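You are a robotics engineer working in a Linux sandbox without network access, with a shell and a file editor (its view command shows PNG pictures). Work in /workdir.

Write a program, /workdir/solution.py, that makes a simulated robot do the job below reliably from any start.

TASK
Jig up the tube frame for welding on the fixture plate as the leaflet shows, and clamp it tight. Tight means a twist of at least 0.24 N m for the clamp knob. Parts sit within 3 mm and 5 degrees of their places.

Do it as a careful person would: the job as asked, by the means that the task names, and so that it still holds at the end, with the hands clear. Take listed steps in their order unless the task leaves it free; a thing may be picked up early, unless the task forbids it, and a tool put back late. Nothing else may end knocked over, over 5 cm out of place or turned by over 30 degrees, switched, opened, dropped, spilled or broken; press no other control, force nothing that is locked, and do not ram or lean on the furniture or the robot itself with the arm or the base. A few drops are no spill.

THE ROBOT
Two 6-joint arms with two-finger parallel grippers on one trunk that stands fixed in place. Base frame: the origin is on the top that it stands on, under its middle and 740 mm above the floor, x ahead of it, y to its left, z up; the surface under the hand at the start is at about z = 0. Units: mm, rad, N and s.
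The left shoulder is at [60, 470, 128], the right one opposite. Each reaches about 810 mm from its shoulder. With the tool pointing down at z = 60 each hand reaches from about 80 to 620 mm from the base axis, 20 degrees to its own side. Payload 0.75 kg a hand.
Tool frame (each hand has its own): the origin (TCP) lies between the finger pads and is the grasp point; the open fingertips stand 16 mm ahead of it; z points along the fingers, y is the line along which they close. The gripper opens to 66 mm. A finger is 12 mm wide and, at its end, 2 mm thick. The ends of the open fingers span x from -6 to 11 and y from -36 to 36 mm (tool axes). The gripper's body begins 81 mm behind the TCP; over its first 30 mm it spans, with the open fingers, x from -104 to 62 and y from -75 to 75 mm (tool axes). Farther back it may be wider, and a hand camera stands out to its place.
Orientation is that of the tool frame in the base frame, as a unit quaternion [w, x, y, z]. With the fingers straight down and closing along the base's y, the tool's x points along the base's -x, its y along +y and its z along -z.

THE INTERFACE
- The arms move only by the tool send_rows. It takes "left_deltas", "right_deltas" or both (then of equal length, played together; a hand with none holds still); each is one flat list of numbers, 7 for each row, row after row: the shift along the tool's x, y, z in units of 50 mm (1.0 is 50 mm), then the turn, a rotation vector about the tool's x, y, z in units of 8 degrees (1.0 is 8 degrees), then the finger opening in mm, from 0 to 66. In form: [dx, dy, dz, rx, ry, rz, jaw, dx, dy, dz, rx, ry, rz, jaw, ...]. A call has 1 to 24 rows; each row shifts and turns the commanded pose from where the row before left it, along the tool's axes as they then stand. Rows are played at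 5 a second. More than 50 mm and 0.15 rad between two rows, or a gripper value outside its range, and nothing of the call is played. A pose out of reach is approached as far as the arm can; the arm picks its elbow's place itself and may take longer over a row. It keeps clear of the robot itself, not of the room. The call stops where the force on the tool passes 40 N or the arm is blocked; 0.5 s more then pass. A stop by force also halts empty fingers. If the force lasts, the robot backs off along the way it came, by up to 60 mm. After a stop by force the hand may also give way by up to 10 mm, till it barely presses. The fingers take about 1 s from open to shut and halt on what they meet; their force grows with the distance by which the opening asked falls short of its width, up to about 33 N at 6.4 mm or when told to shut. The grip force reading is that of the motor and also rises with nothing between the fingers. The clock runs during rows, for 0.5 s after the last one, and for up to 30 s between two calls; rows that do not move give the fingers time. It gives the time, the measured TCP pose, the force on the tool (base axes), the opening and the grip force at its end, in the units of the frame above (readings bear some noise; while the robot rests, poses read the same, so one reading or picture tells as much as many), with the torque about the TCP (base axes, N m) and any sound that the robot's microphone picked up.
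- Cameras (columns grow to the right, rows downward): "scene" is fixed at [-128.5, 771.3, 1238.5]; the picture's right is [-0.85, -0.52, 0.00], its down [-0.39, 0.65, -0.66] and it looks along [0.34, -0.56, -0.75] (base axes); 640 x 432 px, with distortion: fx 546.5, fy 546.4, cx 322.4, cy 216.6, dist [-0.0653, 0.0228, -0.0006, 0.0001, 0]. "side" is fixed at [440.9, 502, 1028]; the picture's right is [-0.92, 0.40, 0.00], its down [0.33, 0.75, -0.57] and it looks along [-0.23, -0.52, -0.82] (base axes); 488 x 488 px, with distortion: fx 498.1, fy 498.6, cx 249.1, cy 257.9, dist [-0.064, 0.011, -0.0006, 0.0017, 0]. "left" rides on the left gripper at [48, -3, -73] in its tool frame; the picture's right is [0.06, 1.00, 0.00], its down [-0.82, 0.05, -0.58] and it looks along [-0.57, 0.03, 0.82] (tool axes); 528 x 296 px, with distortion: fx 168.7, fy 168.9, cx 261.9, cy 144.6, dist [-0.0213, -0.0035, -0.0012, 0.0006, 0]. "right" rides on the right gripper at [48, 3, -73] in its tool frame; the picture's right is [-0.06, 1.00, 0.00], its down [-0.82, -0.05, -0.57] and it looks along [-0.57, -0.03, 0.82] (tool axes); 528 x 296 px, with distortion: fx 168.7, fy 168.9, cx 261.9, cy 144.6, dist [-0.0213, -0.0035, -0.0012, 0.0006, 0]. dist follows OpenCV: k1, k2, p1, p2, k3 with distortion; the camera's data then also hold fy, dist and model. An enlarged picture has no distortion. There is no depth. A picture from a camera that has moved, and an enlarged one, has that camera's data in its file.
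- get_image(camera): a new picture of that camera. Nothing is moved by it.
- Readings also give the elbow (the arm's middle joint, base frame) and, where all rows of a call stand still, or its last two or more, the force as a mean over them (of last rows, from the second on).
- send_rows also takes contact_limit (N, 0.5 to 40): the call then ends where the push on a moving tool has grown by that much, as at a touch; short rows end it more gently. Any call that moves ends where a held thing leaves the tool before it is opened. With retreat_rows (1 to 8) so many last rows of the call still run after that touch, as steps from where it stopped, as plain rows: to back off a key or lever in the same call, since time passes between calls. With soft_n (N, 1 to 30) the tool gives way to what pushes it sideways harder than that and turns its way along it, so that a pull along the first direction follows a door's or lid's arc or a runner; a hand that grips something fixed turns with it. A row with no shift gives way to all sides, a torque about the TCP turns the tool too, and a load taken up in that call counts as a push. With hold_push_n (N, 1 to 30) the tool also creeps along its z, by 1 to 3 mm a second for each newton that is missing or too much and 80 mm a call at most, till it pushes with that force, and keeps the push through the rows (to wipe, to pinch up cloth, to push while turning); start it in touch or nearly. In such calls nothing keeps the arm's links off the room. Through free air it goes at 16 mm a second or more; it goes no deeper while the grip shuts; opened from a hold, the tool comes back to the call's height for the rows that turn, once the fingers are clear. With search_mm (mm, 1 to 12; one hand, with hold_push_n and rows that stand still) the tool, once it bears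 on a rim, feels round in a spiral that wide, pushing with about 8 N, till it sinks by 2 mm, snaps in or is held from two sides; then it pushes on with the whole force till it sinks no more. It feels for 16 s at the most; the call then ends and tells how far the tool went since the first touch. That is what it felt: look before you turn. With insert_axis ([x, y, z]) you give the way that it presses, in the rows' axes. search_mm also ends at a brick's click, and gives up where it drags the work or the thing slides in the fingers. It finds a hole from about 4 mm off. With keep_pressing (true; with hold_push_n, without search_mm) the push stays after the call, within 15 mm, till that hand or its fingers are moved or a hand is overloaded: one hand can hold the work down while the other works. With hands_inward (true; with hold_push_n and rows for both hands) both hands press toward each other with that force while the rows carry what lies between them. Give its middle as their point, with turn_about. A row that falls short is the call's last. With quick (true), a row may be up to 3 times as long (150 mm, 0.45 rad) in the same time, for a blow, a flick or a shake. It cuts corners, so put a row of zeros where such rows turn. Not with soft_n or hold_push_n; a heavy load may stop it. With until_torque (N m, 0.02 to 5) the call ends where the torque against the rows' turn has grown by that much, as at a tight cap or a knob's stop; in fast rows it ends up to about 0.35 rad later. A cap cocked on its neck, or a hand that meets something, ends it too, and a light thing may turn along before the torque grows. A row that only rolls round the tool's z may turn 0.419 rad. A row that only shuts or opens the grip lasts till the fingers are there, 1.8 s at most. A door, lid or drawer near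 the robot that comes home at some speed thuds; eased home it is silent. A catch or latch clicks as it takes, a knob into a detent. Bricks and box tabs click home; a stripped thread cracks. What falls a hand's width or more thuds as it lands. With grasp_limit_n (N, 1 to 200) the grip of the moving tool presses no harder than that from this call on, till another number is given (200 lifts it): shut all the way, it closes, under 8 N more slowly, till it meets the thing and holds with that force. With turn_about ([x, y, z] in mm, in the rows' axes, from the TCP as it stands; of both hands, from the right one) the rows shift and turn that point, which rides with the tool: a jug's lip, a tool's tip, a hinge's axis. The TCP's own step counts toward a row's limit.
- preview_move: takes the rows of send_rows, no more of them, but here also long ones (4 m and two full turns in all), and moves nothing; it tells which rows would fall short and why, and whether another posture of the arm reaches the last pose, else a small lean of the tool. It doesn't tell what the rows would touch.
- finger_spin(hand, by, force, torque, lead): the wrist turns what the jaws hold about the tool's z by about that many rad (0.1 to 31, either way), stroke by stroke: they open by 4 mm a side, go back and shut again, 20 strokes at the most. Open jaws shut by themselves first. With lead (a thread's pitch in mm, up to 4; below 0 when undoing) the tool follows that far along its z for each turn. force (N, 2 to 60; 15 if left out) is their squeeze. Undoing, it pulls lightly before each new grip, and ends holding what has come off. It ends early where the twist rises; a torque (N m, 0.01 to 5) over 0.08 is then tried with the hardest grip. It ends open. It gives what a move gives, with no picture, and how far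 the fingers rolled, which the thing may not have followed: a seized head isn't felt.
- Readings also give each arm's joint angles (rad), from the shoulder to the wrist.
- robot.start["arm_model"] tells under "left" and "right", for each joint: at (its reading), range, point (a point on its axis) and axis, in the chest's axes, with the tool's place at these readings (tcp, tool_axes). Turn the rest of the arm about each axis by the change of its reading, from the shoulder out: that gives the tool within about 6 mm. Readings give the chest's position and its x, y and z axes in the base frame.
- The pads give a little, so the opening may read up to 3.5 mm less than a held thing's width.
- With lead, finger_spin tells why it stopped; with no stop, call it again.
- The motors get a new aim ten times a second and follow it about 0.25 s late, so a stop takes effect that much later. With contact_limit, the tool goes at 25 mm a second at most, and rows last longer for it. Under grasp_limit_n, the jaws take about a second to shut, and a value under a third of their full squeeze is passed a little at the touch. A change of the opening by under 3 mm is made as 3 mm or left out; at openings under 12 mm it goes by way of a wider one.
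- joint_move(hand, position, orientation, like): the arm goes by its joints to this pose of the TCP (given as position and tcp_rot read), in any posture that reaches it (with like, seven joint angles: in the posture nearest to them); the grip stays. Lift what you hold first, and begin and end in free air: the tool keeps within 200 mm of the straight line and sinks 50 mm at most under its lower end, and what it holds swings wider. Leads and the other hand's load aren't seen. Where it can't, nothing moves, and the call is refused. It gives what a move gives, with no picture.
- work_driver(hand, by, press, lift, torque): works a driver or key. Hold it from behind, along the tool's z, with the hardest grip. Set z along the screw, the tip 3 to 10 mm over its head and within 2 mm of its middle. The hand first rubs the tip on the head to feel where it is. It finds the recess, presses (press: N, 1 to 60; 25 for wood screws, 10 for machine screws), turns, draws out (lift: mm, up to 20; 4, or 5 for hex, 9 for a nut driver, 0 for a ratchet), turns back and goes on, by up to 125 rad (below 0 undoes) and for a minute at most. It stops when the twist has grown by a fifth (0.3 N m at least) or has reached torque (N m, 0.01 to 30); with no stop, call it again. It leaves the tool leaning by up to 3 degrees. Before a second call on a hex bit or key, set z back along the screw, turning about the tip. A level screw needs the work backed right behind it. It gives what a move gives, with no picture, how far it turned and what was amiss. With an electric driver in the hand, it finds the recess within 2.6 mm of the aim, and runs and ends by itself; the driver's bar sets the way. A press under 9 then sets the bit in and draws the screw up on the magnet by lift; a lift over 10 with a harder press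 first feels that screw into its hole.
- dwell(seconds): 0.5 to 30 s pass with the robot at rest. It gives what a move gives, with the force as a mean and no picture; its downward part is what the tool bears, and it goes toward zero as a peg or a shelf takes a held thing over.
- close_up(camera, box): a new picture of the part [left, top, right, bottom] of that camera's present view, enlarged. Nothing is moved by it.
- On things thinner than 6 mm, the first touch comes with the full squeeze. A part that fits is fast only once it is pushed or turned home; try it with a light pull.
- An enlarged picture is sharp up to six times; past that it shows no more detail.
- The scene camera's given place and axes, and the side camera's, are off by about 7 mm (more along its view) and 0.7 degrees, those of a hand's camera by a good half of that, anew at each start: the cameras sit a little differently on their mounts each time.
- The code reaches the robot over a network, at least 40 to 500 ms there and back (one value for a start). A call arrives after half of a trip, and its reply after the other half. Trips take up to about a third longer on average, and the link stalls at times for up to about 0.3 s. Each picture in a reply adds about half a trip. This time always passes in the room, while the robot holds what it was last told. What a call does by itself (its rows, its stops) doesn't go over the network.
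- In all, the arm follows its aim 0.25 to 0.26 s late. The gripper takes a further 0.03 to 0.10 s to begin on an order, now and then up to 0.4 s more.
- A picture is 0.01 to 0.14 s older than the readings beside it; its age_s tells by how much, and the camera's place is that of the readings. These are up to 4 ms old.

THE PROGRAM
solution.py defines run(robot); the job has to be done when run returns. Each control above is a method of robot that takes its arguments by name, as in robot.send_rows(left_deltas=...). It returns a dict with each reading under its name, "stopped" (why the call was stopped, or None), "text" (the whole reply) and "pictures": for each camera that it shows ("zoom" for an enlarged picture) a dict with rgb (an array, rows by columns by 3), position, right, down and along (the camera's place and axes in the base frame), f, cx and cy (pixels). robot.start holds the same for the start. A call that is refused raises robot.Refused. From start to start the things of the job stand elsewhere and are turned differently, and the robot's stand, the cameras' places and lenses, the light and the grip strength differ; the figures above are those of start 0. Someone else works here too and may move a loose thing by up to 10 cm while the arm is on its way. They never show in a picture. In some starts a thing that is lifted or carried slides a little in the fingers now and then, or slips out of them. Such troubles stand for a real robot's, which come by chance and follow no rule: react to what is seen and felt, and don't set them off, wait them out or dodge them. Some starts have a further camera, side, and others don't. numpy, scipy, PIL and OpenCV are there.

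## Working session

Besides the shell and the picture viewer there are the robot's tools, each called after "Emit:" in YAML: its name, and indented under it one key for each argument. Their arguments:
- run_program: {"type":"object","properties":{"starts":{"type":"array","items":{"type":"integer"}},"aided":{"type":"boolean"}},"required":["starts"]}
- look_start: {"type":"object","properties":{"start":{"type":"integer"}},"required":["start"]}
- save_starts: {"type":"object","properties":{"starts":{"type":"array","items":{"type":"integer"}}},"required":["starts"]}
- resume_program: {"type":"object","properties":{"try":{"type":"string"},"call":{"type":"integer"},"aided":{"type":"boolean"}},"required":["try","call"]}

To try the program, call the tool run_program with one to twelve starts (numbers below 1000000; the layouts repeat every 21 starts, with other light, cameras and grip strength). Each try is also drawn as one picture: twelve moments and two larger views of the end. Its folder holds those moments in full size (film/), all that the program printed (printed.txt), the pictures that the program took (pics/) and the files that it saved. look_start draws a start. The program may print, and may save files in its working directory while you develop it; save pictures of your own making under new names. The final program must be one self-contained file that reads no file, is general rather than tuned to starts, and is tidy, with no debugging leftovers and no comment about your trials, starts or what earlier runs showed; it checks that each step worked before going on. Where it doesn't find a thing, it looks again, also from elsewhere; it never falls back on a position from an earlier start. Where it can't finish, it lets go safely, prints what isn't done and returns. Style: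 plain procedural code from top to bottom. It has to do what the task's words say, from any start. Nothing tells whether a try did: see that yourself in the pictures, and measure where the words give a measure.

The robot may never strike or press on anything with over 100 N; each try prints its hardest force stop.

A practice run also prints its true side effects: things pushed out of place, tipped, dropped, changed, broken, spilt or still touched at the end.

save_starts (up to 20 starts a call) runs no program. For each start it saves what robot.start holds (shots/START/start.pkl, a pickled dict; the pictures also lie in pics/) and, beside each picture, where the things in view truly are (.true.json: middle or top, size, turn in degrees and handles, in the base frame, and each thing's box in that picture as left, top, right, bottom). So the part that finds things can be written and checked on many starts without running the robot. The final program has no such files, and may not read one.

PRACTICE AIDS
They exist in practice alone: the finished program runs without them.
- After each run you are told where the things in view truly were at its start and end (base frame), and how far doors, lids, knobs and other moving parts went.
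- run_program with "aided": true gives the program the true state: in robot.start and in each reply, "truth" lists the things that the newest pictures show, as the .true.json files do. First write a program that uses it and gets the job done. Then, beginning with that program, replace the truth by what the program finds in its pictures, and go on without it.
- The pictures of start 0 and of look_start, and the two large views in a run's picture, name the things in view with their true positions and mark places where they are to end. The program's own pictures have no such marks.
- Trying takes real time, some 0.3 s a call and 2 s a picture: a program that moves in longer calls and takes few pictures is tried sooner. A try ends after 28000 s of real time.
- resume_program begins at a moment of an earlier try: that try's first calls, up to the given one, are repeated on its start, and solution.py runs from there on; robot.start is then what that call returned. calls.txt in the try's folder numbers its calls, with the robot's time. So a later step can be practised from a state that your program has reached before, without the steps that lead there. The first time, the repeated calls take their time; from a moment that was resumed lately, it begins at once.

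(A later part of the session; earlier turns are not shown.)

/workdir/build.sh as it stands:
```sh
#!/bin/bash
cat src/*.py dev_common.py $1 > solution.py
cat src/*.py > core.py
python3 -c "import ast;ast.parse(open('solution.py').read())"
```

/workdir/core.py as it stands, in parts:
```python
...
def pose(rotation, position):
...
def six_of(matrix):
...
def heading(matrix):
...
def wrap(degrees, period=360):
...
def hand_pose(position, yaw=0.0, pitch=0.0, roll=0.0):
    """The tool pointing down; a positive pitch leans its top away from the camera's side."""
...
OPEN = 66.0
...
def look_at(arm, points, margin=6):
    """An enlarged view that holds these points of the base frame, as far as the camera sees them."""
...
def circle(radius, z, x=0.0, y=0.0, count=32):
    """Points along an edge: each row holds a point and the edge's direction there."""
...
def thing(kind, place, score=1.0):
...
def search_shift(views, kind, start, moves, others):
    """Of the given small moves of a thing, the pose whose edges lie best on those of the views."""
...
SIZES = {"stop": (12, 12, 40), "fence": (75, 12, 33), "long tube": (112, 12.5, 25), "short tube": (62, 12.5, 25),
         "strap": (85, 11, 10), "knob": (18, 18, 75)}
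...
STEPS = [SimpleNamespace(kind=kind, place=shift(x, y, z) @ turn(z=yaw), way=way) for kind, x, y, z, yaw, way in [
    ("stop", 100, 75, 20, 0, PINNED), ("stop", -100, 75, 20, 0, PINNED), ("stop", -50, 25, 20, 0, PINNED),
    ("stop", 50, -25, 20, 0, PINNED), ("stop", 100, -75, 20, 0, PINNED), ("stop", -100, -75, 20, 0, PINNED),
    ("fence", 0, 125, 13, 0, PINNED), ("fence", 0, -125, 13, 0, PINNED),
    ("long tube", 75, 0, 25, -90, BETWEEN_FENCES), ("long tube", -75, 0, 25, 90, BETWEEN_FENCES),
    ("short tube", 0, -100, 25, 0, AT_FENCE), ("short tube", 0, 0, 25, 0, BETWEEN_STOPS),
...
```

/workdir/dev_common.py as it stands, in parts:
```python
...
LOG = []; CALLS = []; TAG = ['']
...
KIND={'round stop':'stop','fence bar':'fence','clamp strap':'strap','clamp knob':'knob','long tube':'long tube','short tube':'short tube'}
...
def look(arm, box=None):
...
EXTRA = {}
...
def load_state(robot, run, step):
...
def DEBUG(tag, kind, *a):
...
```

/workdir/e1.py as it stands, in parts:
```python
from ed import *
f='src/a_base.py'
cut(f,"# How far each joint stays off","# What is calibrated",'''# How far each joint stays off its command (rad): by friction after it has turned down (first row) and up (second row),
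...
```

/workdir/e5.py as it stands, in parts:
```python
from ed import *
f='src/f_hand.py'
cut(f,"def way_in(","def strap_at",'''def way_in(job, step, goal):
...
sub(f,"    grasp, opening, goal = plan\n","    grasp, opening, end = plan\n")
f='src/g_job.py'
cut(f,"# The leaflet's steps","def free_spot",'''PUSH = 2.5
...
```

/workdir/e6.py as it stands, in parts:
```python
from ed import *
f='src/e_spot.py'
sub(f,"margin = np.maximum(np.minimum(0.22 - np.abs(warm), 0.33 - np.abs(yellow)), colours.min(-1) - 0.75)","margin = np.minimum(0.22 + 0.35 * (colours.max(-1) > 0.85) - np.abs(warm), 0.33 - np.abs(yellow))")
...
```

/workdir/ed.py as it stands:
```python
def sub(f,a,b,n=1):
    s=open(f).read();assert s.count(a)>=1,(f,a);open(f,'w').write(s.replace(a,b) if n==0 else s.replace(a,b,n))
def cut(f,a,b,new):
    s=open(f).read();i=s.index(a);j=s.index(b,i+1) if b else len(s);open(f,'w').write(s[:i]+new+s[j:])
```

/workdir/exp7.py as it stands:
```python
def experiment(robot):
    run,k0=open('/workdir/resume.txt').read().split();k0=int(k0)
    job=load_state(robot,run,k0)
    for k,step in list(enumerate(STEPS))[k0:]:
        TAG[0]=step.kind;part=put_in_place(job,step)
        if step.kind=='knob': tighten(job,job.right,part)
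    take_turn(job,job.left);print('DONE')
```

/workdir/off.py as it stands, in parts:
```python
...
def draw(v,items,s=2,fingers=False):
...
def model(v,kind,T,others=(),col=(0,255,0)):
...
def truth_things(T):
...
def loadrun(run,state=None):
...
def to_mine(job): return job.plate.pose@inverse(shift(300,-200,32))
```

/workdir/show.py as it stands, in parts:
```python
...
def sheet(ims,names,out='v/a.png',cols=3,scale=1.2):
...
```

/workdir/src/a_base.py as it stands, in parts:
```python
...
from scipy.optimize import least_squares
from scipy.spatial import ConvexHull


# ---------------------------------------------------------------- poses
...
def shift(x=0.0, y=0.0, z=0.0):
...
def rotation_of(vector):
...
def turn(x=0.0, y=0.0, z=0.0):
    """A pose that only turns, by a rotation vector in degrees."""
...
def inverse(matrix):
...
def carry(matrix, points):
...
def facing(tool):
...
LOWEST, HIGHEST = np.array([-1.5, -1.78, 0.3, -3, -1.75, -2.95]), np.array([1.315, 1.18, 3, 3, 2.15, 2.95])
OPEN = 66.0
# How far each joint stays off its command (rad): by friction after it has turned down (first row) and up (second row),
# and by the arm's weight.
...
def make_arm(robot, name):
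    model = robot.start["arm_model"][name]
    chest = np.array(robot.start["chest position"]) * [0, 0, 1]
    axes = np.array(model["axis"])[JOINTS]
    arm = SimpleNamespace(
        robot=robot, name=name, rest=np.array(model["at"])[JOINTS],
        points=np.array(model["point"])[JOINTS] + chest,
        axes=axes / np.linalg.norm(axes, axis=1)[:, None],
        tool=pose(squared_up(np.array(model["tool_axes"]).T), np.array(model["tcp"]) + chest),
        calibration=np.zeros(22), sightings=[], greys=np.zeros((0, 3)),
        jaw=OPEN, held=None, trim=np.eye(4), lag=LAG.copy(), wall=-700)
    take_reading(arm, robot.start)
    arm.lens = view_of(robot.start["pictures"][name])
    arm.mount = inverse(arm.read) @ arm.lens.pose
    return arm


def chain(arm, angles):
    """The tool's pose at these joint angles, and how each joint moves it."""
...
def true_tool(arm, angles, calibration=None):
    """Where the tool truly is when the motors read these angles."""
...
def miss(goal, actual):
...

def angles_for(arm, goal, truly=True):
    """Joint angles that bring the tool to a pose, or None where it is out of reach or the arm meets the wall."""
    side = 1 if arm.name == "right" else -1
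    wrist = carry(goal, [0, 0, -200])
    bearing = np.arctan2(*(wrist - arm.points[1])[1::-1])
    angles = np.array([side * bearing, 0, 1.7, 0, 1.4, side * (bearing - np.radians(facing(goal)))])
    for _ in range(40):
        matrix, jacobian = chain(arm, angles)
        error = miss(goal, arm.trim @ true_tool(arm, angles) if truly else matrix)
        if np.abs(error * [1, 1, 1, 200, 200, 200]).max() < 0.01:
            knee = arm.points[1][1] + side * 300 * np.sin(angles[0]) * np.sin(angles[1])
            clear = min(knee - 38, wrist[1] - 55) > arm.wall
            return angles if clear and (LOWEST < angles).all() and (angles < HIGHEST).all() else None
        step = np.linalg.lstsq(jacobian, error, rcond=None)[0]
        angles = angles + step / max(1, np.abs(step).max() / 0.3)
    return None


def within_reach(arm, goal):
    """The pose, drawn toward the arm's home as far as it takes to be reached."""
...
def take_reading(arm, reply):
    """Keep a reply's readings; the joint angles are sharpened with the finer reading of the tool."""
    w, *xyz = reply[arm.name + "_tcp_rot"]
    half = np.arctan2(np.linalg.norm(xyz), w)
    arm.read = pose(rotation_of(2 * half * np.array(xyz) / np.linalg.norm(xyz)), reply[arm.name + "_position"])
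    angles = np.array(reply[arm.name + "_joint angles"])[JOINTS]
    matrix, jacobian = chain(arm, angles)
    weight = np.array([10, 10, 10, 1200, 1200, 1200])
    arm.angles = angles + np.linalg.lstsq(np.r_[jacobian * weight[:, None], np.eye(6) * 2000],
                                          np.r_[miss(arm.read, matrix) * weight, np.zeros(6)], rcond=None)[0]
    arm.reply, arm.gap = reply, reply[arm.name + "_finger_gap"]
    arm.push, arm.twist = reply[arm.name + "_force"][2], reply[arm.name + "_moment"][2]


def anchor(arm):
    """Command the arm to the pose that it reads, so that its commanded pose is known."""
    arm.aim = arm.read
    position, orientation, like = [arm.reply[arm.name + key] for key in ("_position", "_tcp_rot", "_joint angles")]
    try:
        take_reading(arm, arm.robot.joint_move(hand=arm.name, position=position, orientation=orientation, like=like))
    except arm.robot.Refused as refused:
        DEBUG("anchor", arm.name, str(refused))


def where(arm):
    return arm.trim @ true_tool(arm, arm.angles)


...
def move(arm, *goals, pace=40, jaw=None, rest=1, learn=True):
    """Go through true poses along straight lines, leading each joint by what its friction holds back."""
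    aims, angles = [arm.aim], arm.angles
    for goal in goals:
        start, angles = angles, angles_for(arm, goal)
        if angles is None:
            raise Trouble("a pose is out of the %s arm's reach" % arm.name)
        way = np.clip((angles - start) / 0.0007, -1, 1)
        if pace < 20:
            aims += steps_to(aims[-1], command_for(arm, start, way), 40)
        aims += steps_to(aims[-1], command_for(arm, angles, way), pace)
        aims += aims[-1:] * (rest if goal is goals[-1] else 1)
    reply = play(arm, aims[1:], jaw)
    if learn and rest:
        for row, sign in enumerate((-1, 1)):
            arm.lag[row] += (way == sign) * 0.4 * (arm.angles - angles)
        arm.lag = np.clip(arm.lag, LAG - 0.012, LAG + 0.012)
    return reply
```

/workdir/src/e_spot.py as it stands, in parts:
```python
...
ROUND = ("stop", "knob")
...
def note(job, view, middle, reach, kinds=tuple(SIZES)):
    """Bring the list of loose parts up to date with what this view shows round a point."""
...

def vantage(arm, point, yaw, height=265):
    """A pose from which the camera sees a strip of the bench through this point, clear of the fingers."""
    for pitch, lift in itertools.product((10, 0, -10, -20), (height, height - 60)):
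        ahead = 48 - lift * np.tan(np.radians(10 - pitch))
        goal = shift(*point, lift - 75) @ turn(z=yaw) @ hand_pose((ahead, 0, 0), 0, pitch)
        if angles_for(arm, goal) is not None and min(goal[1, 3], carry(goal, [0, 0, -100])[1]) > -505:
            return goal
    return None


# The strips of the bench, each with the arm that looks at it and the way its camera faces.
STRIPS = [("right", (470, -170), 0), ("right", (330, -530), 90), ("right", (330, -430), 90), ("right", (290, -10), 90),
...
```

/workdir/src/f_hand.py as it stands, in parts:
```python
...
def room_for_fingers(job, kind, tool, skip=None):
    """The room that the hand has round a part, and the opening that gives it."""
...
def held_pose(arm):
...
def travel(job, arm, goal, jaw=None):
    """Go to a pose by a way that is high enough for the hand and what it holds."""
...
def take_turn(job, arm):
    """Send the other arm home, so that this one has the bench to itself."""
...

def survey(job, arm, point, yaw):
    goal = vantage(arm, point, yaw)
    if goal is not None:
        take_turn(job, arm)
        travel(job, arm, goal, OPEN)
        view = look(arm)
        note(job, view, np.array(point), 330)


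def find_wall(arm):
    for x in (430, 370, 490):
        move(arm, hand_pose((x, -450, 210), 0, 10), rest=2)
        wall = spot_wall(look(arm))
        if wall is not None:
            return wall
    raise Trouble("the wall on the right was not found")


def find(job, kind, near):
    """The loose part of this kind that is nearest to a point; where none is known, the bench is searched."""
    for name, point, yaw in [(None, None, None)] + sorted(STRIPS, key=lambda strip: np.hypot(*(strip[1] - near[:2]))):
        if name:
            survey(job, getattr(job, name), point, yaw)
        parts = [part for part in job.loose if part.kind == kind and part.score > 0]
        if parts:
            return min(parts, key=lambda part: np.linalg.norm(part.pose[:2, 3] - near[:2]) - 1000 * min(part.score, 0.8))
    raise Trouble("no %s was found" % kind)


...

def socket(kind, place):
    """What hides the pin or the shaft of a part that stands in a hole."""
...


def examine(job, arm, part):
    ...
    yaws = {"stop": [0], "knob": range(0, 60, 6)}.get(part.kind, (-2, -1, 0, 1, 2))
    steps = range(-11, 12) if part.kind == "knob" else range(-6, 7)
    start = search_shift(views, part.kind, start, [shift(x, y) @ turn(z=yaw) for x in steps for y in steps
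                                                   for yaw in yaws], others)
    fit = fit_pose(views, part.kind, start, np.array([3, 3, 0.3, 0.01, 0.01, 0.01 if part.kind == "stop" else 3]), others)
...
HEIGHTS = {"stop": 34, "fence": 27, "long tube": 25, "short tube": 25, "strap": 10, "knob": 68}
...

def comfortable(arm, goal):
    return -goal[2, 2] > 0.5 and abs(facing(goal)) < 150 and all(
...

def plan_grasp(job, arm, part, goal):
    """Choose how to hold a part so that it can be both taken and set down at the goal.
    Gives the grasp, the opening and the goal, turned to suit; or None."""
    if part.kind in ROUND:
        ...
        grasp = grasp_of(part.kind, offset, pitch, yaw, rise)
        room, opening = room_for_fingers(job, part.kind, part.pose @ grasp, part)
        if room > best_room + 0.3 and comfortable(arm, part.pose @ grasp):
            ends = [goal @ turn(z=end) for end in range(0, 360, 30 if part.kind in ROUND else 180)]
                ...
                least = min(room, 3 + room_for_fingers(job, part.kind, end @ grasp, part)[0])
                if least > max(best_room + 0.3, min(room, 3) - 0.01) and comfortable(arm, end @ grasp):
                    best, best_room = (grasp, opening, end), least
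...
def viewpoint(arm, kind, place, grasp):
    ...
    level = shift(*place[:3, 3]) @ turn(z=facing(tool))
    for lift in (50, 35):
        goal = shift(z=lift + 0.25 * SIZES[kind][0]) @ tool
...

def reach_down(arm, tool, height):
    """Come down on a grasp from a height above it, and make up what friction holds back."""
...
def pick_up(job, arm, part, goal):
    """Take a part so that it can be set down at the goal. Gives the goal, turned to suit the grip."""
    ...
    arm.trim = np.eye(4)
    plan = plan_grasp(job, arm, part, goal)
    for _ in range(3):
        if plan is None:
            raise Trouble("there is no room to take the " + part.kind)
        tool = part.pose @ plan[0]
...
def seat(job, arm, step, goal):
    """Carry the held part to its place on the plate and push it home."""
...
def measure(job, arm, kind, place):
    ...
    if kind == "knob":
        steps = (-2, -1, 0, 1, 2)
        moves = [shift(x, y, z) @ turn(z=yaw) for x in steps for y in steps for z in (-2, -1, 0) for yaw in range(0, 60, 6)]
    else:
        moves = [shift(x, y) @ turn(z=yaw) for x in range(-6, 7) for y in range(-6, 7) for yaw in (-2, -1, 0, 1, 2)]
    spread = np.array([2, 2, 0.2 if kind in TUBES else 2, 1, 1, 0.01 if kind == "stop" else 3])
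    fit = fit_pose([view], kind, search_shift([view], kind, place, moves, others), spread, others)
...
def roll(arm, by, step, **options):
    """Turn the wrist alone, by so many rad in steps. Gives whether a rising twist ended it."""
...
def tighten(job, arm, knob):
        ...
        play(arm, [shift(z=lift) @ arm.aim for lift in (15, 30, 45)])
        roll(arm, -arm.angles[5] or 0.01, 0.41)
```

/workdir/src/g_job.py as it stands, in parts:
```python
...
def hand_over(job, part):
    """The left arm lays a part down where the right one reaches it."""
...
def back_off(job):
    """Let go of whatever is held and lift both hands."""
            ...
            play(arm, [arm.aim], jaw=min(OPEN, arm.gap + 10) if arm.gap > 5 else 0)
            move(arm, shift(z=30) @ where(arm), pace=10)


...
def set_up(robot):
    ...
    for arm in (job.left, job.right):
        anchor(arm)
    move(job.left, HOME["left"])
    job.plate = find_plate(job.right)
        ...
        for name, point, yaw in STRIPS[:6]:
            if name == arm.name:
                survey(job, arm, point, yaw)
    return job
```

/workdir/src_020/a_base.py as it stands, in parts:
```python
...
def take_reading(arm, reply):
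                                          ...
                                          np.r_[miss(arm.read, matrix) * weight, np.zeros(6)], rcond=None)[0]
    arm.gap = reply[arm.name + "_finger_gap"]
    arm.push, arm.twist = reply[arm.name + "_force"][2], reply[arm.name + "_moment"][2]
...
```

```bash
cd /workdir && cat > an33.py <<'E'
from off import *
ims=[];nm=[]
def add(s,run,i):
    D,L,job=loadrun(run);v=L[i];G=to_mine(job)
    it=[model(v,a,T) for a,T in getattr(v,'fits',[])]
    ims.append(cv2.resize(draw(v,it,s=1),(528,296)));nm.append(f'{s} #{i} c{v.call}')
    print(s,i,[(t.kind[:3],*(G@t.pose)[:2,3].round()) for t in truth_things(v.truth) if t.kind in('short tube','strap') and t.pose[1,3]>-130],[T[:2,3].round() for a,T in getattr(v,'fits',[])])
for i in (92,94,96,135,136): add(14,'023_start14',i)
for i in (105,107,108): add(16,'023_start16',i)
add(9,'022_start9',92)
sheet(ims,nm,cols=3,scale=1)
E
python3 an33.py
```

```text
14 92 [('sho', np.float64(157.0), np.float64(153.0)), ('sho', np.float64(398.0), np.float64(138.0)), ('sho', np.float64(220.0), np.float64(195.0)), ('str', np.float64(482.0), np.float64(-59.0))] []
14 94 [('sho', np.float64(144.0), np.float64(160.0)), ('sho', np.float64(398.0), np.float64(138.0)), ('sho', np.float64(220.0), np.float64(195.0)), ('str', np.float64(482.0), np.float64(-59.0))] []
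14 96 [('sho', np.float64(146.0), np.float64(156.0)), ('sho', np.float64(398.0), np.float64(138.0)), ('sho', np.float64(220.0), np.float64(195.0)), ('str', np.float64(482.0), np.float64(-59.0))] []
14 135 [('sho', np.float64(297.0), np.float64(-100.0)), ('str', np.float64(482.0), np.float64(-59.0))] [array([484., -70.])]
14 136 [('sho', np.float64(297.0), np.float64(-100.0)), ('str', np.float64(480.0), np.float64(-59.0))] [array([482., -71.])]
16 105 [('sho', np.float64(428.0), np.float64(136.0)), ('sho', np.float64(249.0), np.float64(-1.0)), ('str', np.float64(501.0), np.float64(-38.0))] []
16 107 [('sho', np.float64(428.0), np.float64(136.0)), ('sho', np.float64(335.0), np.float64(40.0)), ('str', np.float64(501.0), np.float64(-38.0))] []
16 108 [('sho', np.float64(428.0), np.float64(136.0)), ('sho', np.float64(335.0), np.float64(40.0)), ('str', np.float64(501.0), np.float64(-38.0))] []
9 92 [('sho', np.float64(204.0), np.float64(46.0)), ('sho', np.float64(377.0), np.float64(144.0)), ('sho', np.float64(217.0), np.float64(187.0)), ('str', np.float64(459.0), np.float64(-39.0))] []
```

View /workdir/v/a.png

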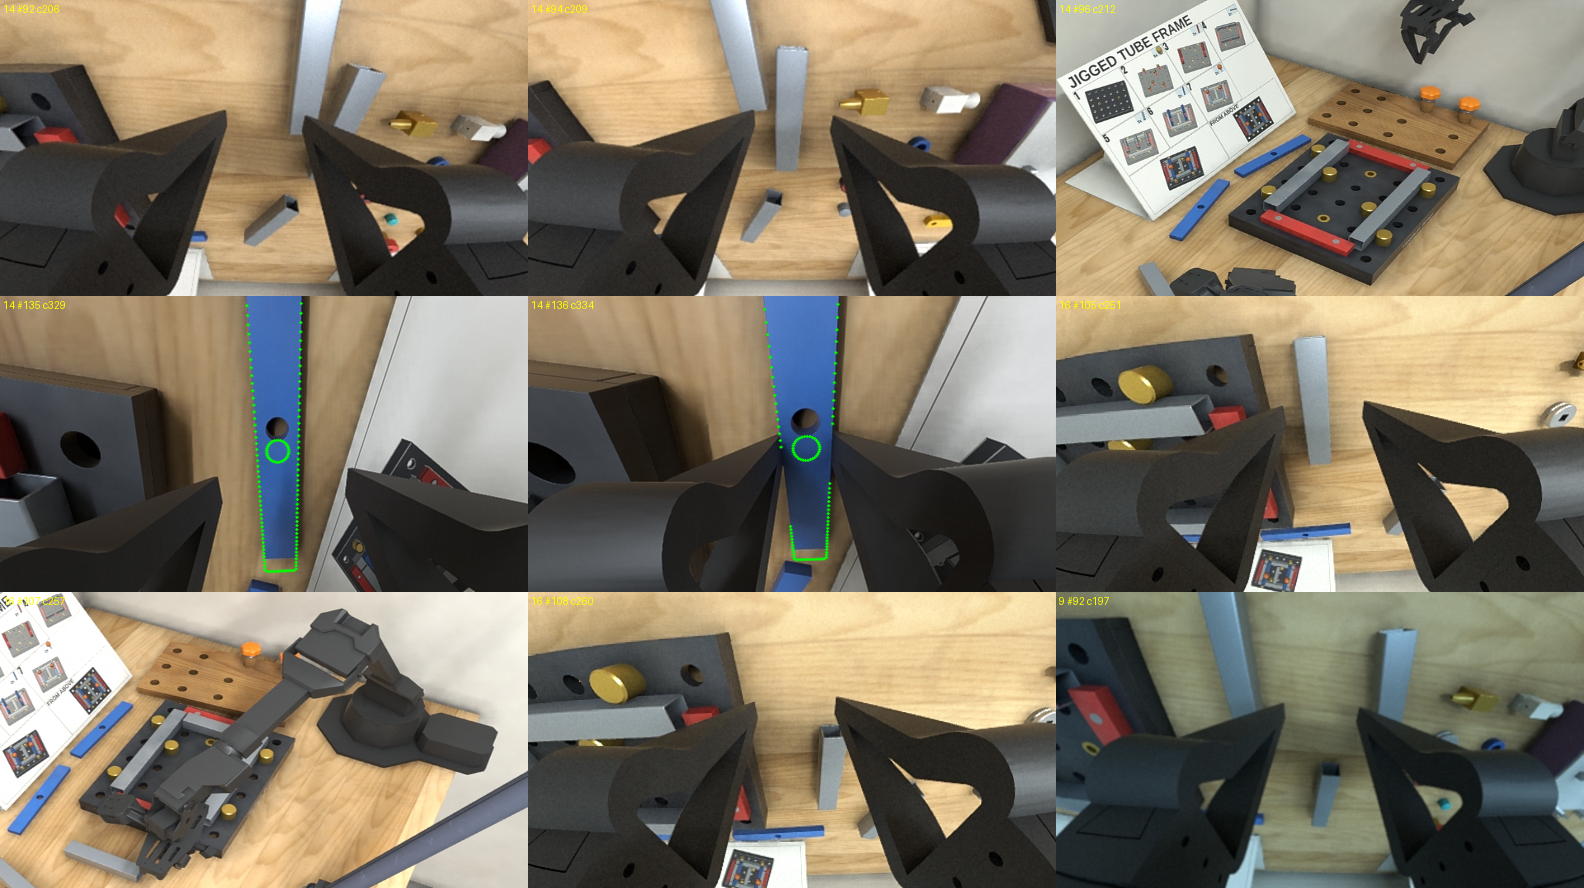

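```bash
cd /workdir
cat > e7.py <<'E'
from ed import *
f='src/a_base.py'
sub(f,"from scipy.spatial import ConvexHull\n","from scipy.spatial import ConvexHull\nfrom scipy.spatial.transform import Rotation\n")
cut(f,"def anchor(","def where(",'''def anchor(arm):
    """Give the arm its commanded pose outright: at the start and after a stop, it is known only roughly."""
    quaternion = np.roll(Rotation.from_matrix(arm.aim[:3, :3]).as_quat(), 1)
    try:
        take_reading(arm, arm.robot.joint_move(hand=arm.name, position=arm.aim[:3, 3].tolist(), orientation=quaternion.tolist(),
                                               like=np.insert(arm.angles, 2, 0).tolist()))
    except arm.robot.Refused as refused:
        DEBUG("anchor", arm.name, str(refused))


''')
sub(f,"    arm.reply, arm.gap = reply, reply[","    arm.gap = reply[")
sub(f,"    take_reading(arm, robot.start)\n","    take_reading(arm, robot.start)\n    arm.aim = arm.read\n")
sub(f,'''            anchor(arm)
''','''            arm.aim = arm.read
            anchor(arm)
''')
sub(f,'''    w, *xyz = reply[arm.name + "_tcp_rot"]
    half = np.arctan2(np.linalg.norm(xyz), w)
    arm.read = pose(rotation_of(2 * half * np.array(xyz) / np.linalg.norm(xyz)), reply[arm.name + "_position"])
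''','''    arm.read = pose(Rotation.from_quat(np.roll(reply[arm.name + "_tcp_rot"], -1)).as_matrix(), reply[arm.name + "_position"])
''')
sub(f,"OPEN = 66.0\n","SPARE = np.array([0.01, 0.05, 0.3, 0.05, 0.05, 0.1])\nOPEN = 66.0\n")
sub(f,'''def angles_for(arm, goal, truly=True):
    """Joint angles that bring the tool to a pose, or None where it is out of reach or the arm meets the wall."""''','''def angles_for(arm, goal, spare=SPARE):
    """Joint angles that bring the tool to a pose with so much to spare of each joint's range,
    or None where it is out of reach or the arm meets the wall."""''')
sub(f,"arm.trim @ true_tool(arm, angles) if truly else matrix)","arm.trim @ true_tool(arm, angles))")
sub(f,"        matrix, jacobian = chain(arm, angles)\n        error =","        error =")
sub(f,"step = np.linalg.lstsq(jacobian, error, rcond=None)[0]","step = np.linalg.lstsq(chain(arm, angles)[1], error, rcond=None)[0]")
sub(f,"(LOWEST < angles).all() and (angles < HIGHEST).all()","(LOWEST + spare < angles).all() and (angles < HIGHEST - spare).all()")
sub(f,"start, angles = angles, angles_for(arm, goal)","start, angles = angles, angles_for(arm, goal, 0)")
f='src/f_hand.py'
cut(f,"def comfortable(","def plan_grasp",'''def comfortable(arm, goal, spare=SPARE):
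    return -goal[2, 2] > 0.5 and abs(facing(goal)) < 150 and all(
        angles_for(arm, shift(z=lift) @ goal, spare) is not None for lift in (0, 40))


''')
sub(f,'''def plan_grasp(job, arm, part, goal):
    """Choose how to hold a part so that it can be both taken and set down at the goal.
    Gives the grasp, the opening and the goal, turned to suit; or None."""''','''def plan_grasp(job, arm, part, goal, like=None):
    """Choose how to hold a part so that it can be both taken and set down at the goal; where a pose of the tool is
    given, with the tool turned much like that. Gives the grasp, the opening and the goal, turned to suit; or None."""
    spare = SPARE if like is None else SPARE / 3''')
sub(f,'''        room, opening = room_for_fingers(job, part.kind, part.pose @ grasp, part)
        if room > best_room + 0.3 and comfortable(arm, part.pose @ grasp):''','''        if like is not None and np.trace((inverse(like) @ part.pose @ grasp)[:3, :3]) < 1 + 2 * np.cos(np.radians(25)):
            continue
        room, opening = room_for_fingers(job, part.kind, part.pose @ grasp, part)
        if room > best_room + 0.3 and comfortable(arm, part.pose @ grasp, spare):''')
sub(f,"and comfortable(arm, end @ grasp):","and comfortable(arm, end @ grasp, spare):")
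cut(f,"    for lift in (50, 35):","def reach_down",'''    goal = shift(z=50 + 0.25 * SIZES[kind][0]) @ tool
    camera = carry(inverse(level) @ goal, arm.mount[:3, 3])
    first_seen = camera[0] + camera[2] * np.tan(np.radians(3) - np.arcsin(-level[:3, 0] @ goal[:3, 2]))
    for share in (1, 0.5, 0):
        back = shift(*level[:3, 0] * share * min(0, -SIZES[kind][0] - 5 - first_seen)) @ goal
        if angles_for(arm, back) is not None:
            return back
    return within_reach(arm, goal)


''')
sub(f,'''        plan = plan_grasp(job, arm, part, goal)
        if plan and np.abs(miss(part.pose @ plan[0], tool) * [1, 1, 1, 20, 20, 20]).max() < 25:
            break
''','''        plan = plan_grasp(job, arm, part, goal, like=tool)
        if plan:
            break
        plan = plan_grasp(job, arm, part, goal)
''')
sub(f,'''    steps = range(-11, 12) if part.kind == "knob" else range(-6, 7)
    start = search_shift(views, part.kind, start, [shift(x, y) @ turn(z=yaw) for x in steps for y in steps
                                                   for yaw in yaws], others)''','''    along, across = {"stop": (6, 6), "knob": (11, 11)}.get(part.kind, (24, 6))
    start = search_shift(views, part.kind, start, level_moves(along, across, yaws), others)''')
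sub(f,'''def socket(''','''def level_moves(along, across, yaws):
    return [shift(x, y) @ turn(z=yaw) for x in range(-along, along + 1) for y in range(-across, across + 1) for yaw in yaws]


def socket(''')
sub(f,"        moves = [shift(x, y) @ turn(z=yaw) for x in range(-6, 7) for y in range(-6, 7) for yaw in (-2, -1, 0, 1, 2)]\n","        moves = level_moves(15 if kind == \"strap\" else 6, 6, (-2, -1, 0, 1, 2))\n")
sub(f,'''        steps = (-2, -1, 0, 1, 2)
        moves = [shift(x, y, z) @ turn(z=yaw) for x in steps for y in steps for z in (-2, -1, 0) for yaw in range(0, 60, 6)]''','''        moves = [shift(z=z) @ level for level in level_moves(2, 2, range(0, 60, 6)) for z in (-2, -1, 0)]''')
sub(f,'''        roll(arm, -arm.angles[5] or 0.01, 0.41)''','''        roll(arm, -arm.angles[5] or 0.01, 0.41)
        anchor(arm)''')
sub('src/g_job.py','''            move(arm, shift(z=30) @ where(arm), pace=10)
''','''            move(arm, within_reach(arm, shift(z=30) @ where(arm)), pace=10)
            anchor(arm)
''')
E
python3 e7.py; ./build.sh exp6.py; cat an16.py
```

```text
from off import *
import core,json,glob
core.DEBUG=lambda *a:None
for s in map(int,sys.argv[1:]):
    D,L,job=loadrun('018_start0',0);o='';job.right.wall=-590
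    job.left.calibration[:]=0;job.right.calibration[:]=0;job.plate.pose=shift(300,-200,32)
    job.loose=[]
    for f in glob.glob(f'shots/{s}/**/*.true.json',recursive=True):
        for t in truth_things(json.load(open(f))):
            if all(np.linalg.norm(t.pose[:3,3]-u.pose[:3,3])>5 for u in job.loose): job.loose.append(t)
    out=[]
    for kind,x,y,z,yaw in STEPS:
        goal=job.plate.pose@shift(x,y,z)@turn(z=yaw)
        if not [p for p in job.loose if p.kind==kind]: out.append('?');continue
        part=find(job,kind,goal[:3,3]);arm=job.right;p=plan_grasp(job,arm,part,goal);o=''
        if p is None: arm=job.left;g=free_spot(job,part);p=plan_grasp(job,arm,part,g);o='L'
        if p is None: out.append('NONE'+kind+str(part.pose[:2,3]));continue
        g,op,e=p;f=part.pose;r=room_for_fingers(job,kind,f@g,part)[0]
        pit=np.degrees(np.arcsin(g[2,0]))
        out.append(o+kind[0]+'%d'%facing(f@g)+('p%d'%pit if abs(pit)>1 else '')+('(r%.1f)'%r if r<2.4 else ''))
        job.loose=[q for q in job.loose if q is not part];job.placed.append(thing(kind,goal))
    print(s,*out)
```

```bash
cd /workdir && python3 - <<'E'
from ed import *
sub('an16.py',"    for kind,x,y,z,yaw in STEPS:\n        goal=job.plate.pose@shift(x,y,z)@turn(z=yaw)","    for step in STEPS:\n        kind=step.kind;goal=job.plate.pose@step.place")
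sub('an16.py',"    job.left.calibration[:]=0;job.right.calibration[:]=0;job.plate.pose=shift(300,-200,32)","    rng=np.random.default_rng(s);job.plate.pose=shift(300,-200,32)\n    for a in (job.left,job.right): a.calibration[:]=0;a.calibration[1:5]=np.radians([.5,.5,2.5,2.5])*rng.normal(size=4)")
sub('an16.py',"        out.append(o+","        if kind not in ('stop','fence'): out.append(o+")
E
time python3 an16.py $(seq 0 19)
```

```text
0 l0 l-2 Ls-3 Ls33 Ls6 s-79p20 s81 k-90p-35 ?
1 l0 l-3 Ls2p10 Ls-21 Ls-12 s-83p20 s93 k-90p-35 ?
2 l-1p20 l-13 Ls4 Ls-1 Ls2 s-83p20 s83 k-90p-35 ?
3 l1 l-3 Ls3 Ls22 Ls3 s86p-20 s88 k-90p-35 ?
4 l2 l3 Ls-3 Ls31 Ls8 s-89p20 s82 k-90p-35 ?
5 l2 l7 Ls-5 Ls3 Ls6 s92p-20 s80 k-90p-35 ?
6 l-4 l0p-20 Ls-4 Ls-2 Ls1 s-89p20 s101 k-90p-42 ?
7 l1 l-2 Ls-10 Ls-14 Ls4 s-86p20 s82 k-90p-35 ?
8 l6 l-2 Ls5 Ls-25 Ls-8 s98 s96 k-90p-35 ?
9 l-4 l4 Ls2 Ls-1 Ls13 s-90 s84 k-90p-35 ?
10 l-1 l1 Ls-1 Ls12 Ls4p10 s74 s-84p20 k-90p-35 ?
11 l2 l3 Ls0 Ls-1p10 Ls-1 s-84p20 s90 k-90p-35 ?
12 l5 l-2 Ls4 Ls-12 Ls6 s-84p20 s92 k-90p-35 ?
13 l11 l4 Ls-4 Ls-4 Ls-5 s-77 s95 k-90p-35 ?
14 l-4 l2 Ls-1 Ls-29 Ls-6 s-80p20 s79 k-90p-35 ?
15 l7 l-1 Ls1 Ls26 Ls2 s-81p20 s91 k-90p-35 ?
16 l8 l-1 Ls-6 Ls-19 Ls2 s-86p20 s87 k-90p-35 ?
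17 l-2 l-2 Ls3 Ls-13 Ls-22 s90p-20 s95 k-90p-35 ?
18 l1 l2 Ls6p10 Ls-1 Ls12 s-89p20 s82 k-90p-35 ?
19 l0 l6 Ls-8 Ls26 Ls4 s-87p20 s90 k-90p-35 ?
real	0m57.631s
user	0m57.117s
sys	0m0.510s
```

```bash
cd /workdir && grep -l "slipped\|left the tool" runs/*/notes.txt runs/*/printed.txt 2>/dev/null; grep -h -B4 -m1 "slipped" runs/020_start1/notes.txt | cut -c1-260; for f in $(grep -l "slipped" runs/01*/notes.txt); do grep -H -B2 -m1 "slipped" $f | cut -c1-260; done
```

```text
runs/018_start3/notes.txt
runs/020_start1/notes.txt
runs/008_start2/printed.txt
runs/018_start3/printed.txt
runs/020_start1/printed.txt
244 bring short tube [1.0 -0.7 1.0 1.0 -0.7 1.1] 4.2
250 examine short tube sh0.83 n172 #87
256 grasp short tube [-1.0 -0.3 -0.7] [0.5 -1.2 0.1 0.2 0.2 0.0] 24.4 pitch 0 yaw -1
256 grip short tube sh0.81 n74 #88 [-0.8 0.6 0.2 -0.0 0.2 0.2] / 0.81 0.81
257 TROUBLE right the short tube slipped out of the fingers [233.6 0.4 127.6] 0.0 rows 16 stopped in row 4 (right hand): the held thing left the tool; the commanded pose is now the measured one
runs/018_start3/notes.txt-282 grasp short tube [-0.6 0.5 -1.0] [0.3 0.4 0.6 -0.2 0.1 -0.1] 24.5 pitch 0 yaw -0
runs/018_start3/notes.txt-282 SLID short tube sh0.77 n72 #96 [-1.9 0.8 2.4 -0.0 -0.5 -0.3] / 0.41 0.77
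runs/018_start3/notes.txt:283 TROUBLE right the short tube slipped out of the fingers [282.0 -182.0 127.1] 0.0 rows 10 stopped in row 8 (right hand): the held thing left the tool; the commanded pose is now the measured one
```

```bash
cd /workdir && cat > src/f_lost.py <<'E'


# ---------------------------------------------------------------- looking for a part that may lie in any pose

def skin_of(solids, count=240):
    """Points spread over the outside of some solids, each with the normal there times its share of the area."""
    random, rows = np.random.default_rng(0), []
    for solid in solids:
        corners = HalfspaceIntersection(solid, middle_of(solid)).intersections
        hull = ConvexHull(corners)
        a, b, c = corners[hull.simplices].transpose(1, 0, 2)
        rows += list(zip(a, b, c, hull.equations[:, :3], np.linalg.norm(np.cross(b - a, c - a), axis=1) / 2))
    a, b, c, normals, areas = map(np.array, zip(*rows))
    chosen = np.searchsorted(np.cumsum(areas), (np.arange(count) + 0.5) * areas.sum() / count)
    mix = random.dirichlet((1, 1, 1), count)
    return mix[:, :1] * a[chosen] + mix[:, 1:2] * b[chosen] + mix[:, 2:] * c[chosen], normals[chosen] * areas.sum() / count


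def look_round(job, part):
    """Views of a part from three sides."""
    point = part.pose[:3, 3]
    arm, views = job.right if point[1] < 50 else job.left, []
    take_turn(job, arm)
    arm.trim = np.eye(4)
    yaws = [0] * (part.kind in ROUND) + [wrap(heading(part.pose) + 60, 180) + 30 - back for back in (0, 180)] + [0, 90, -90]
    for yaw, (pitch, aside) in itertools.product(yaws, ((22, 0), (-15, 70), (-15, -70), (5, 90), (5, -90), (0, 0))):
        goal = vantage(arm, carry(shift(*point) @ turn(z=yaw), [0, aside, 0]), yaw, pitch, 225 - point[2])
        if goal is not None and len(views) < 3 and abs(yaw) < 150 and all(
                np.linalg.norm(miss(goal @ arm.mount, view.pose)[:3]) > 75 for view in views):
            travel(job, arm, goal, OPEN)
            views.append(look_at(arm, point + (SIZES[part.kind][0] + 50) * circle(1, 0, count=8)[:, :3]))
    return views
E
python3 - <<'E'
from ed import *
cut('src/e_spot.py',"def vantage(","# The strips",'''def vantage(arm, point, yaw, pitch, height):
    """The pose from which the camera sees a strip through this point clear of the fingers, or None."""
    lean = np.radians(pitch)
    camera = shift(*point) @ turn(z=yaw) @ shift(-height * np.tan(np.radians(10) - lean), 0, height)
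    goal = camera @ hand_pose((0, 0, 0), 0, pitch) @ shift(*-arm.mount[:3, 3])
    clear_of_wall = min(goal[1, 3], carry(goal, [0, 0, -100])[1]) > arm.wall + 85
    return goal if clear_of_wall and angles_for(arm, goal) is not None else None


''')
cut('src/f_hand.py',"def survey(","def find_wall",'''def survey(job, arm, point, yaw):
    """A view of the strip of the bench through a point, or None where the arm cannot take it."""
    for pitch, height in itertools.product((10, 0, -10, -20), (270, 210)):
        goal = vantage(arm, (*point, 0), yaw, pitch, height)
        if goal is not None:
            take_turn(job, arm)
            travel(job, arm, goal, OPEN)
            return look(arm)
    return None


''')
sub('src/f_hand.py',"            survey(job, getattr(job, name), point, yaw)\n","            view = survey(job, getattr(job, name), point, yaw)\n            if view:\n                note(job, view, np.array(point), 330)\n")
sub('src/g_job.py',"            if name == arm.name:\n                survey(job, arm, point, yaw)","            view = name == arm.name and survey(job, arm, point, yaw)\n            if view:\n                note(job, view, np.array(point), 330)")
open('dev_common.py','a').write('''
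DROP={'on':None,'rng':np.random.default_rng(1)}
_play2=play
def play(arm, aims, jaw=None, **o):
    if DROP['on'] and arm.held and len(aims)>=7 and np.linalg.norm(aims[-1][:2,3]-aims[0][:2,3])>70 and DROP['on'](arm):
        i=int(DROP['rng'].integers(2,len(aims)-3));rows=[]
        for k,aim in enumerate(aims[:i+2][:24]):
            step=six_of(inverse(arm.aim)@aim);arm.aim=aim
            rows+=[*(step[:3]/50),*(np.degrees(step[3:])/8),0 if k<min(i,22) else arm.gap+12]
        take_reading(arm,arm.robot.send_rows(**{arm.name+'_deltas':[float(v) for v in rows]}))
        DEBUG('DROPPED',arm.held.kind,held_pose(arm)[:3,3])
        return _play2(arm,[arm.aim]*2,0)
    return _play2(arm,aims,jaw,**o)
''')
open('exp11.py','w').write('''def experiment(robot):
    run,k0=open('/workdir/resume.txt').read().split();k0=int(k0)
    job=load_state(robot,run,k0);DROP['on']=lambda arm:True;DROP['rng']=np.random.default_rng(k0);cases=EXTRA['cases']=[]
    import copy
    for k,step in list(enumerate(STEPS))[k0:]:
        arm=job.right;goal=job.plate.pose@step.place;kind=step.kind;TAG[0]=kind
        try:
            part=min((p for p in job.loose if p.kind==kind and p.score>0),key=lambda p:p.pose[1,3])
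            if plan_grasp(job,arm,part,goal) is None: arm=job.left;hand_over(job,part)
            else: seat(job,arm,step,pick_up(job,arm,part,goal))
        except Trouble as t:
            if not arm.held: print(kind,t);back_off(job);continue
            near=held_pose(arm);back_off(job);robot.dwell(seconds=2);n0=len(LOG)
            for yaw in (0,90 if arm is job.right else -90): survey(job,arm,near[:2,3],yaw)
            T=robot.get_image(camera='scene').get('truth');T=(T['things'] if isinstance(T,dict) else T)+[t for v in LOG[n0:] for t in v['truth']]
            G=job.plate.pose@inverse(shift(300,-200,32))
            new=[t for t in T if KIND.get(t['name'])==kind and all(np.linalg.norm(carry(G,t['centre'])[:2]-p.pose[:2,3])>20 for p in job.loose+job.placed if p.kind==kind)]
            if not new: print(kind,'gone');continue
            t=new[0];P=G@shift(*t['centre'])@turn(z=t['yaw']+90*(kind=='fence'));n1=len(LOG)
            look_round(job,thing(kind,P@shift(6,-5,0)))
            cases.append(dict(kind=kind,near=near,truth=t,coarse=list(range(n0,n1)),fine=list(range(n1,len(LOG))),loose=copy.deepcopy(job.loose),placed=copy.deepcopy(job.placed)))
            job.loose.append(thing(kind,P@shift(z=min(HEIGHTS[kind],30)/2),0))
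''')
E
./build.sh exp11.py; grep -h "STATE \(2\|7\|11\) " runs/023_start{12,18,15}/notes.txt | tr '\n' ';'; echo "023_start12 2" > resume.txt
```

```text
56 STATE 2 call 95;141 STATE 7 call 215;231 STATE 11 call 336;57 STATE 2 call 96;146 STATE 7 call 220;240 STATE 11 call 345;56 STATE 2 call 95;142 STATE 7 call 216;234 STATE 11 call 339;
```

```bash
cd /workdir && python3 - <<'E'
from ed import *
sub('exp11.py',"else: seat(job,arm,step,pick_up(job,arm,part,goal))","else: end=pick_up(job,arm,part,goal);travel(job,arm,shift(z=50)@end@inverse(arm.grip))")
E
./build.sh exp11.py
```

```text
(no output)
```

Emit:
resume_program:
  try: "023_start12"
  call: 95
  aided: true

```text
start 12: the program ran to its end; ended at 659 s after 370 calls; force stops 0; side effects: none; picture: runs/025_start12/film.png
truly, at the start (base frame, mm): round stop middle [388.0, -394.0, 23.0], turned -88.0 degrees; round stop middle [390.0, -451.0, 23.0], turned -88.0 degrees; round stop middle [391.0, -508.0, 23.0], turned -88.0 degrees; round stop middle [443.0, -392.0, 23.0], turned -88.0 degrees; round stop middle [445.0, -449.0, 23.0], turned -88.0 degrees; round stop middle [446.0, -506.0, 23.0], turned -88.0 degrees; fence bar middle [268.0, -397.0, 20.0], turned -88.0 degrees; fence bar middle [270.0, -454.0, 20.0], turned -88.0 degrees; long tube middle [286.0, -9.0, 13.0], turned 5.0 degrees; long tube middle [297.0, 55.0, 13.0], turned -2.0 degrees; short tube middle [250.0, 104.0, 13.0], turned 4.0 degrees; short tube middle [416.0, 137.0, 13.0], turned -12.0 degrees; short tube middle [317.0, 214.0, 13.0], turned 6.0 degrees; clamp strap middle [474.0, -44.0, 5.0], turned -84.0 degrees; clamp strap middle [466.0, -254.0, 5.0], turned -88.0 degrees; clamp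 knob middle [226.0, -518.0, 41.0], turned -88.0 degrees
truly, at the end (base frame, mm): round stop middle [400.0, -125.0, 35.0], turned -89.0 degrees; round stop middle [391.0, -452.0, 23.0], turned -77.0 degrees; round stop middle [268.0, -213.0, 49.0], turned -88.0 degrees; round stop middle [200.0, -125.0, 35.0], turned -88.0 degrees; round stop middle [435.0, -446.0, 37.0], turned -87.0 degrees; round stop middle [406.0, -489.0, 32.0], turned -84.0 degrees; fence bar middle [268.0, -397.0, 20.0], turned -88.0 degrees; fence bar middle [279.0, -345.0, 46.0], turned -89.0 degrees; long tube middle [354.0, -160.0, 45.0], turned 79.0 degrees; long tube middle [300.0, 17.0, 13.0], turned -23.0 degrees; short tube middle [250.0, 108.0, 13.0], turned 5.0 degrees; short tube middle [332.0, 33.0, 13.0], turned -24.0 degrees; short tube middle [238.0, 56.0, 38.0], turned 2.0 degrees; clamp strap middle [518.0, -161.0, 5.0], turned -89.0 degrees; clamp strap middle [471.0, -200.0, 5.0], turned -100.0 degrees; clamp knob middle [297.0, -138.0, 45.0], turned -60.0 degrees
fence there is no room to take the fence
knob gone
```

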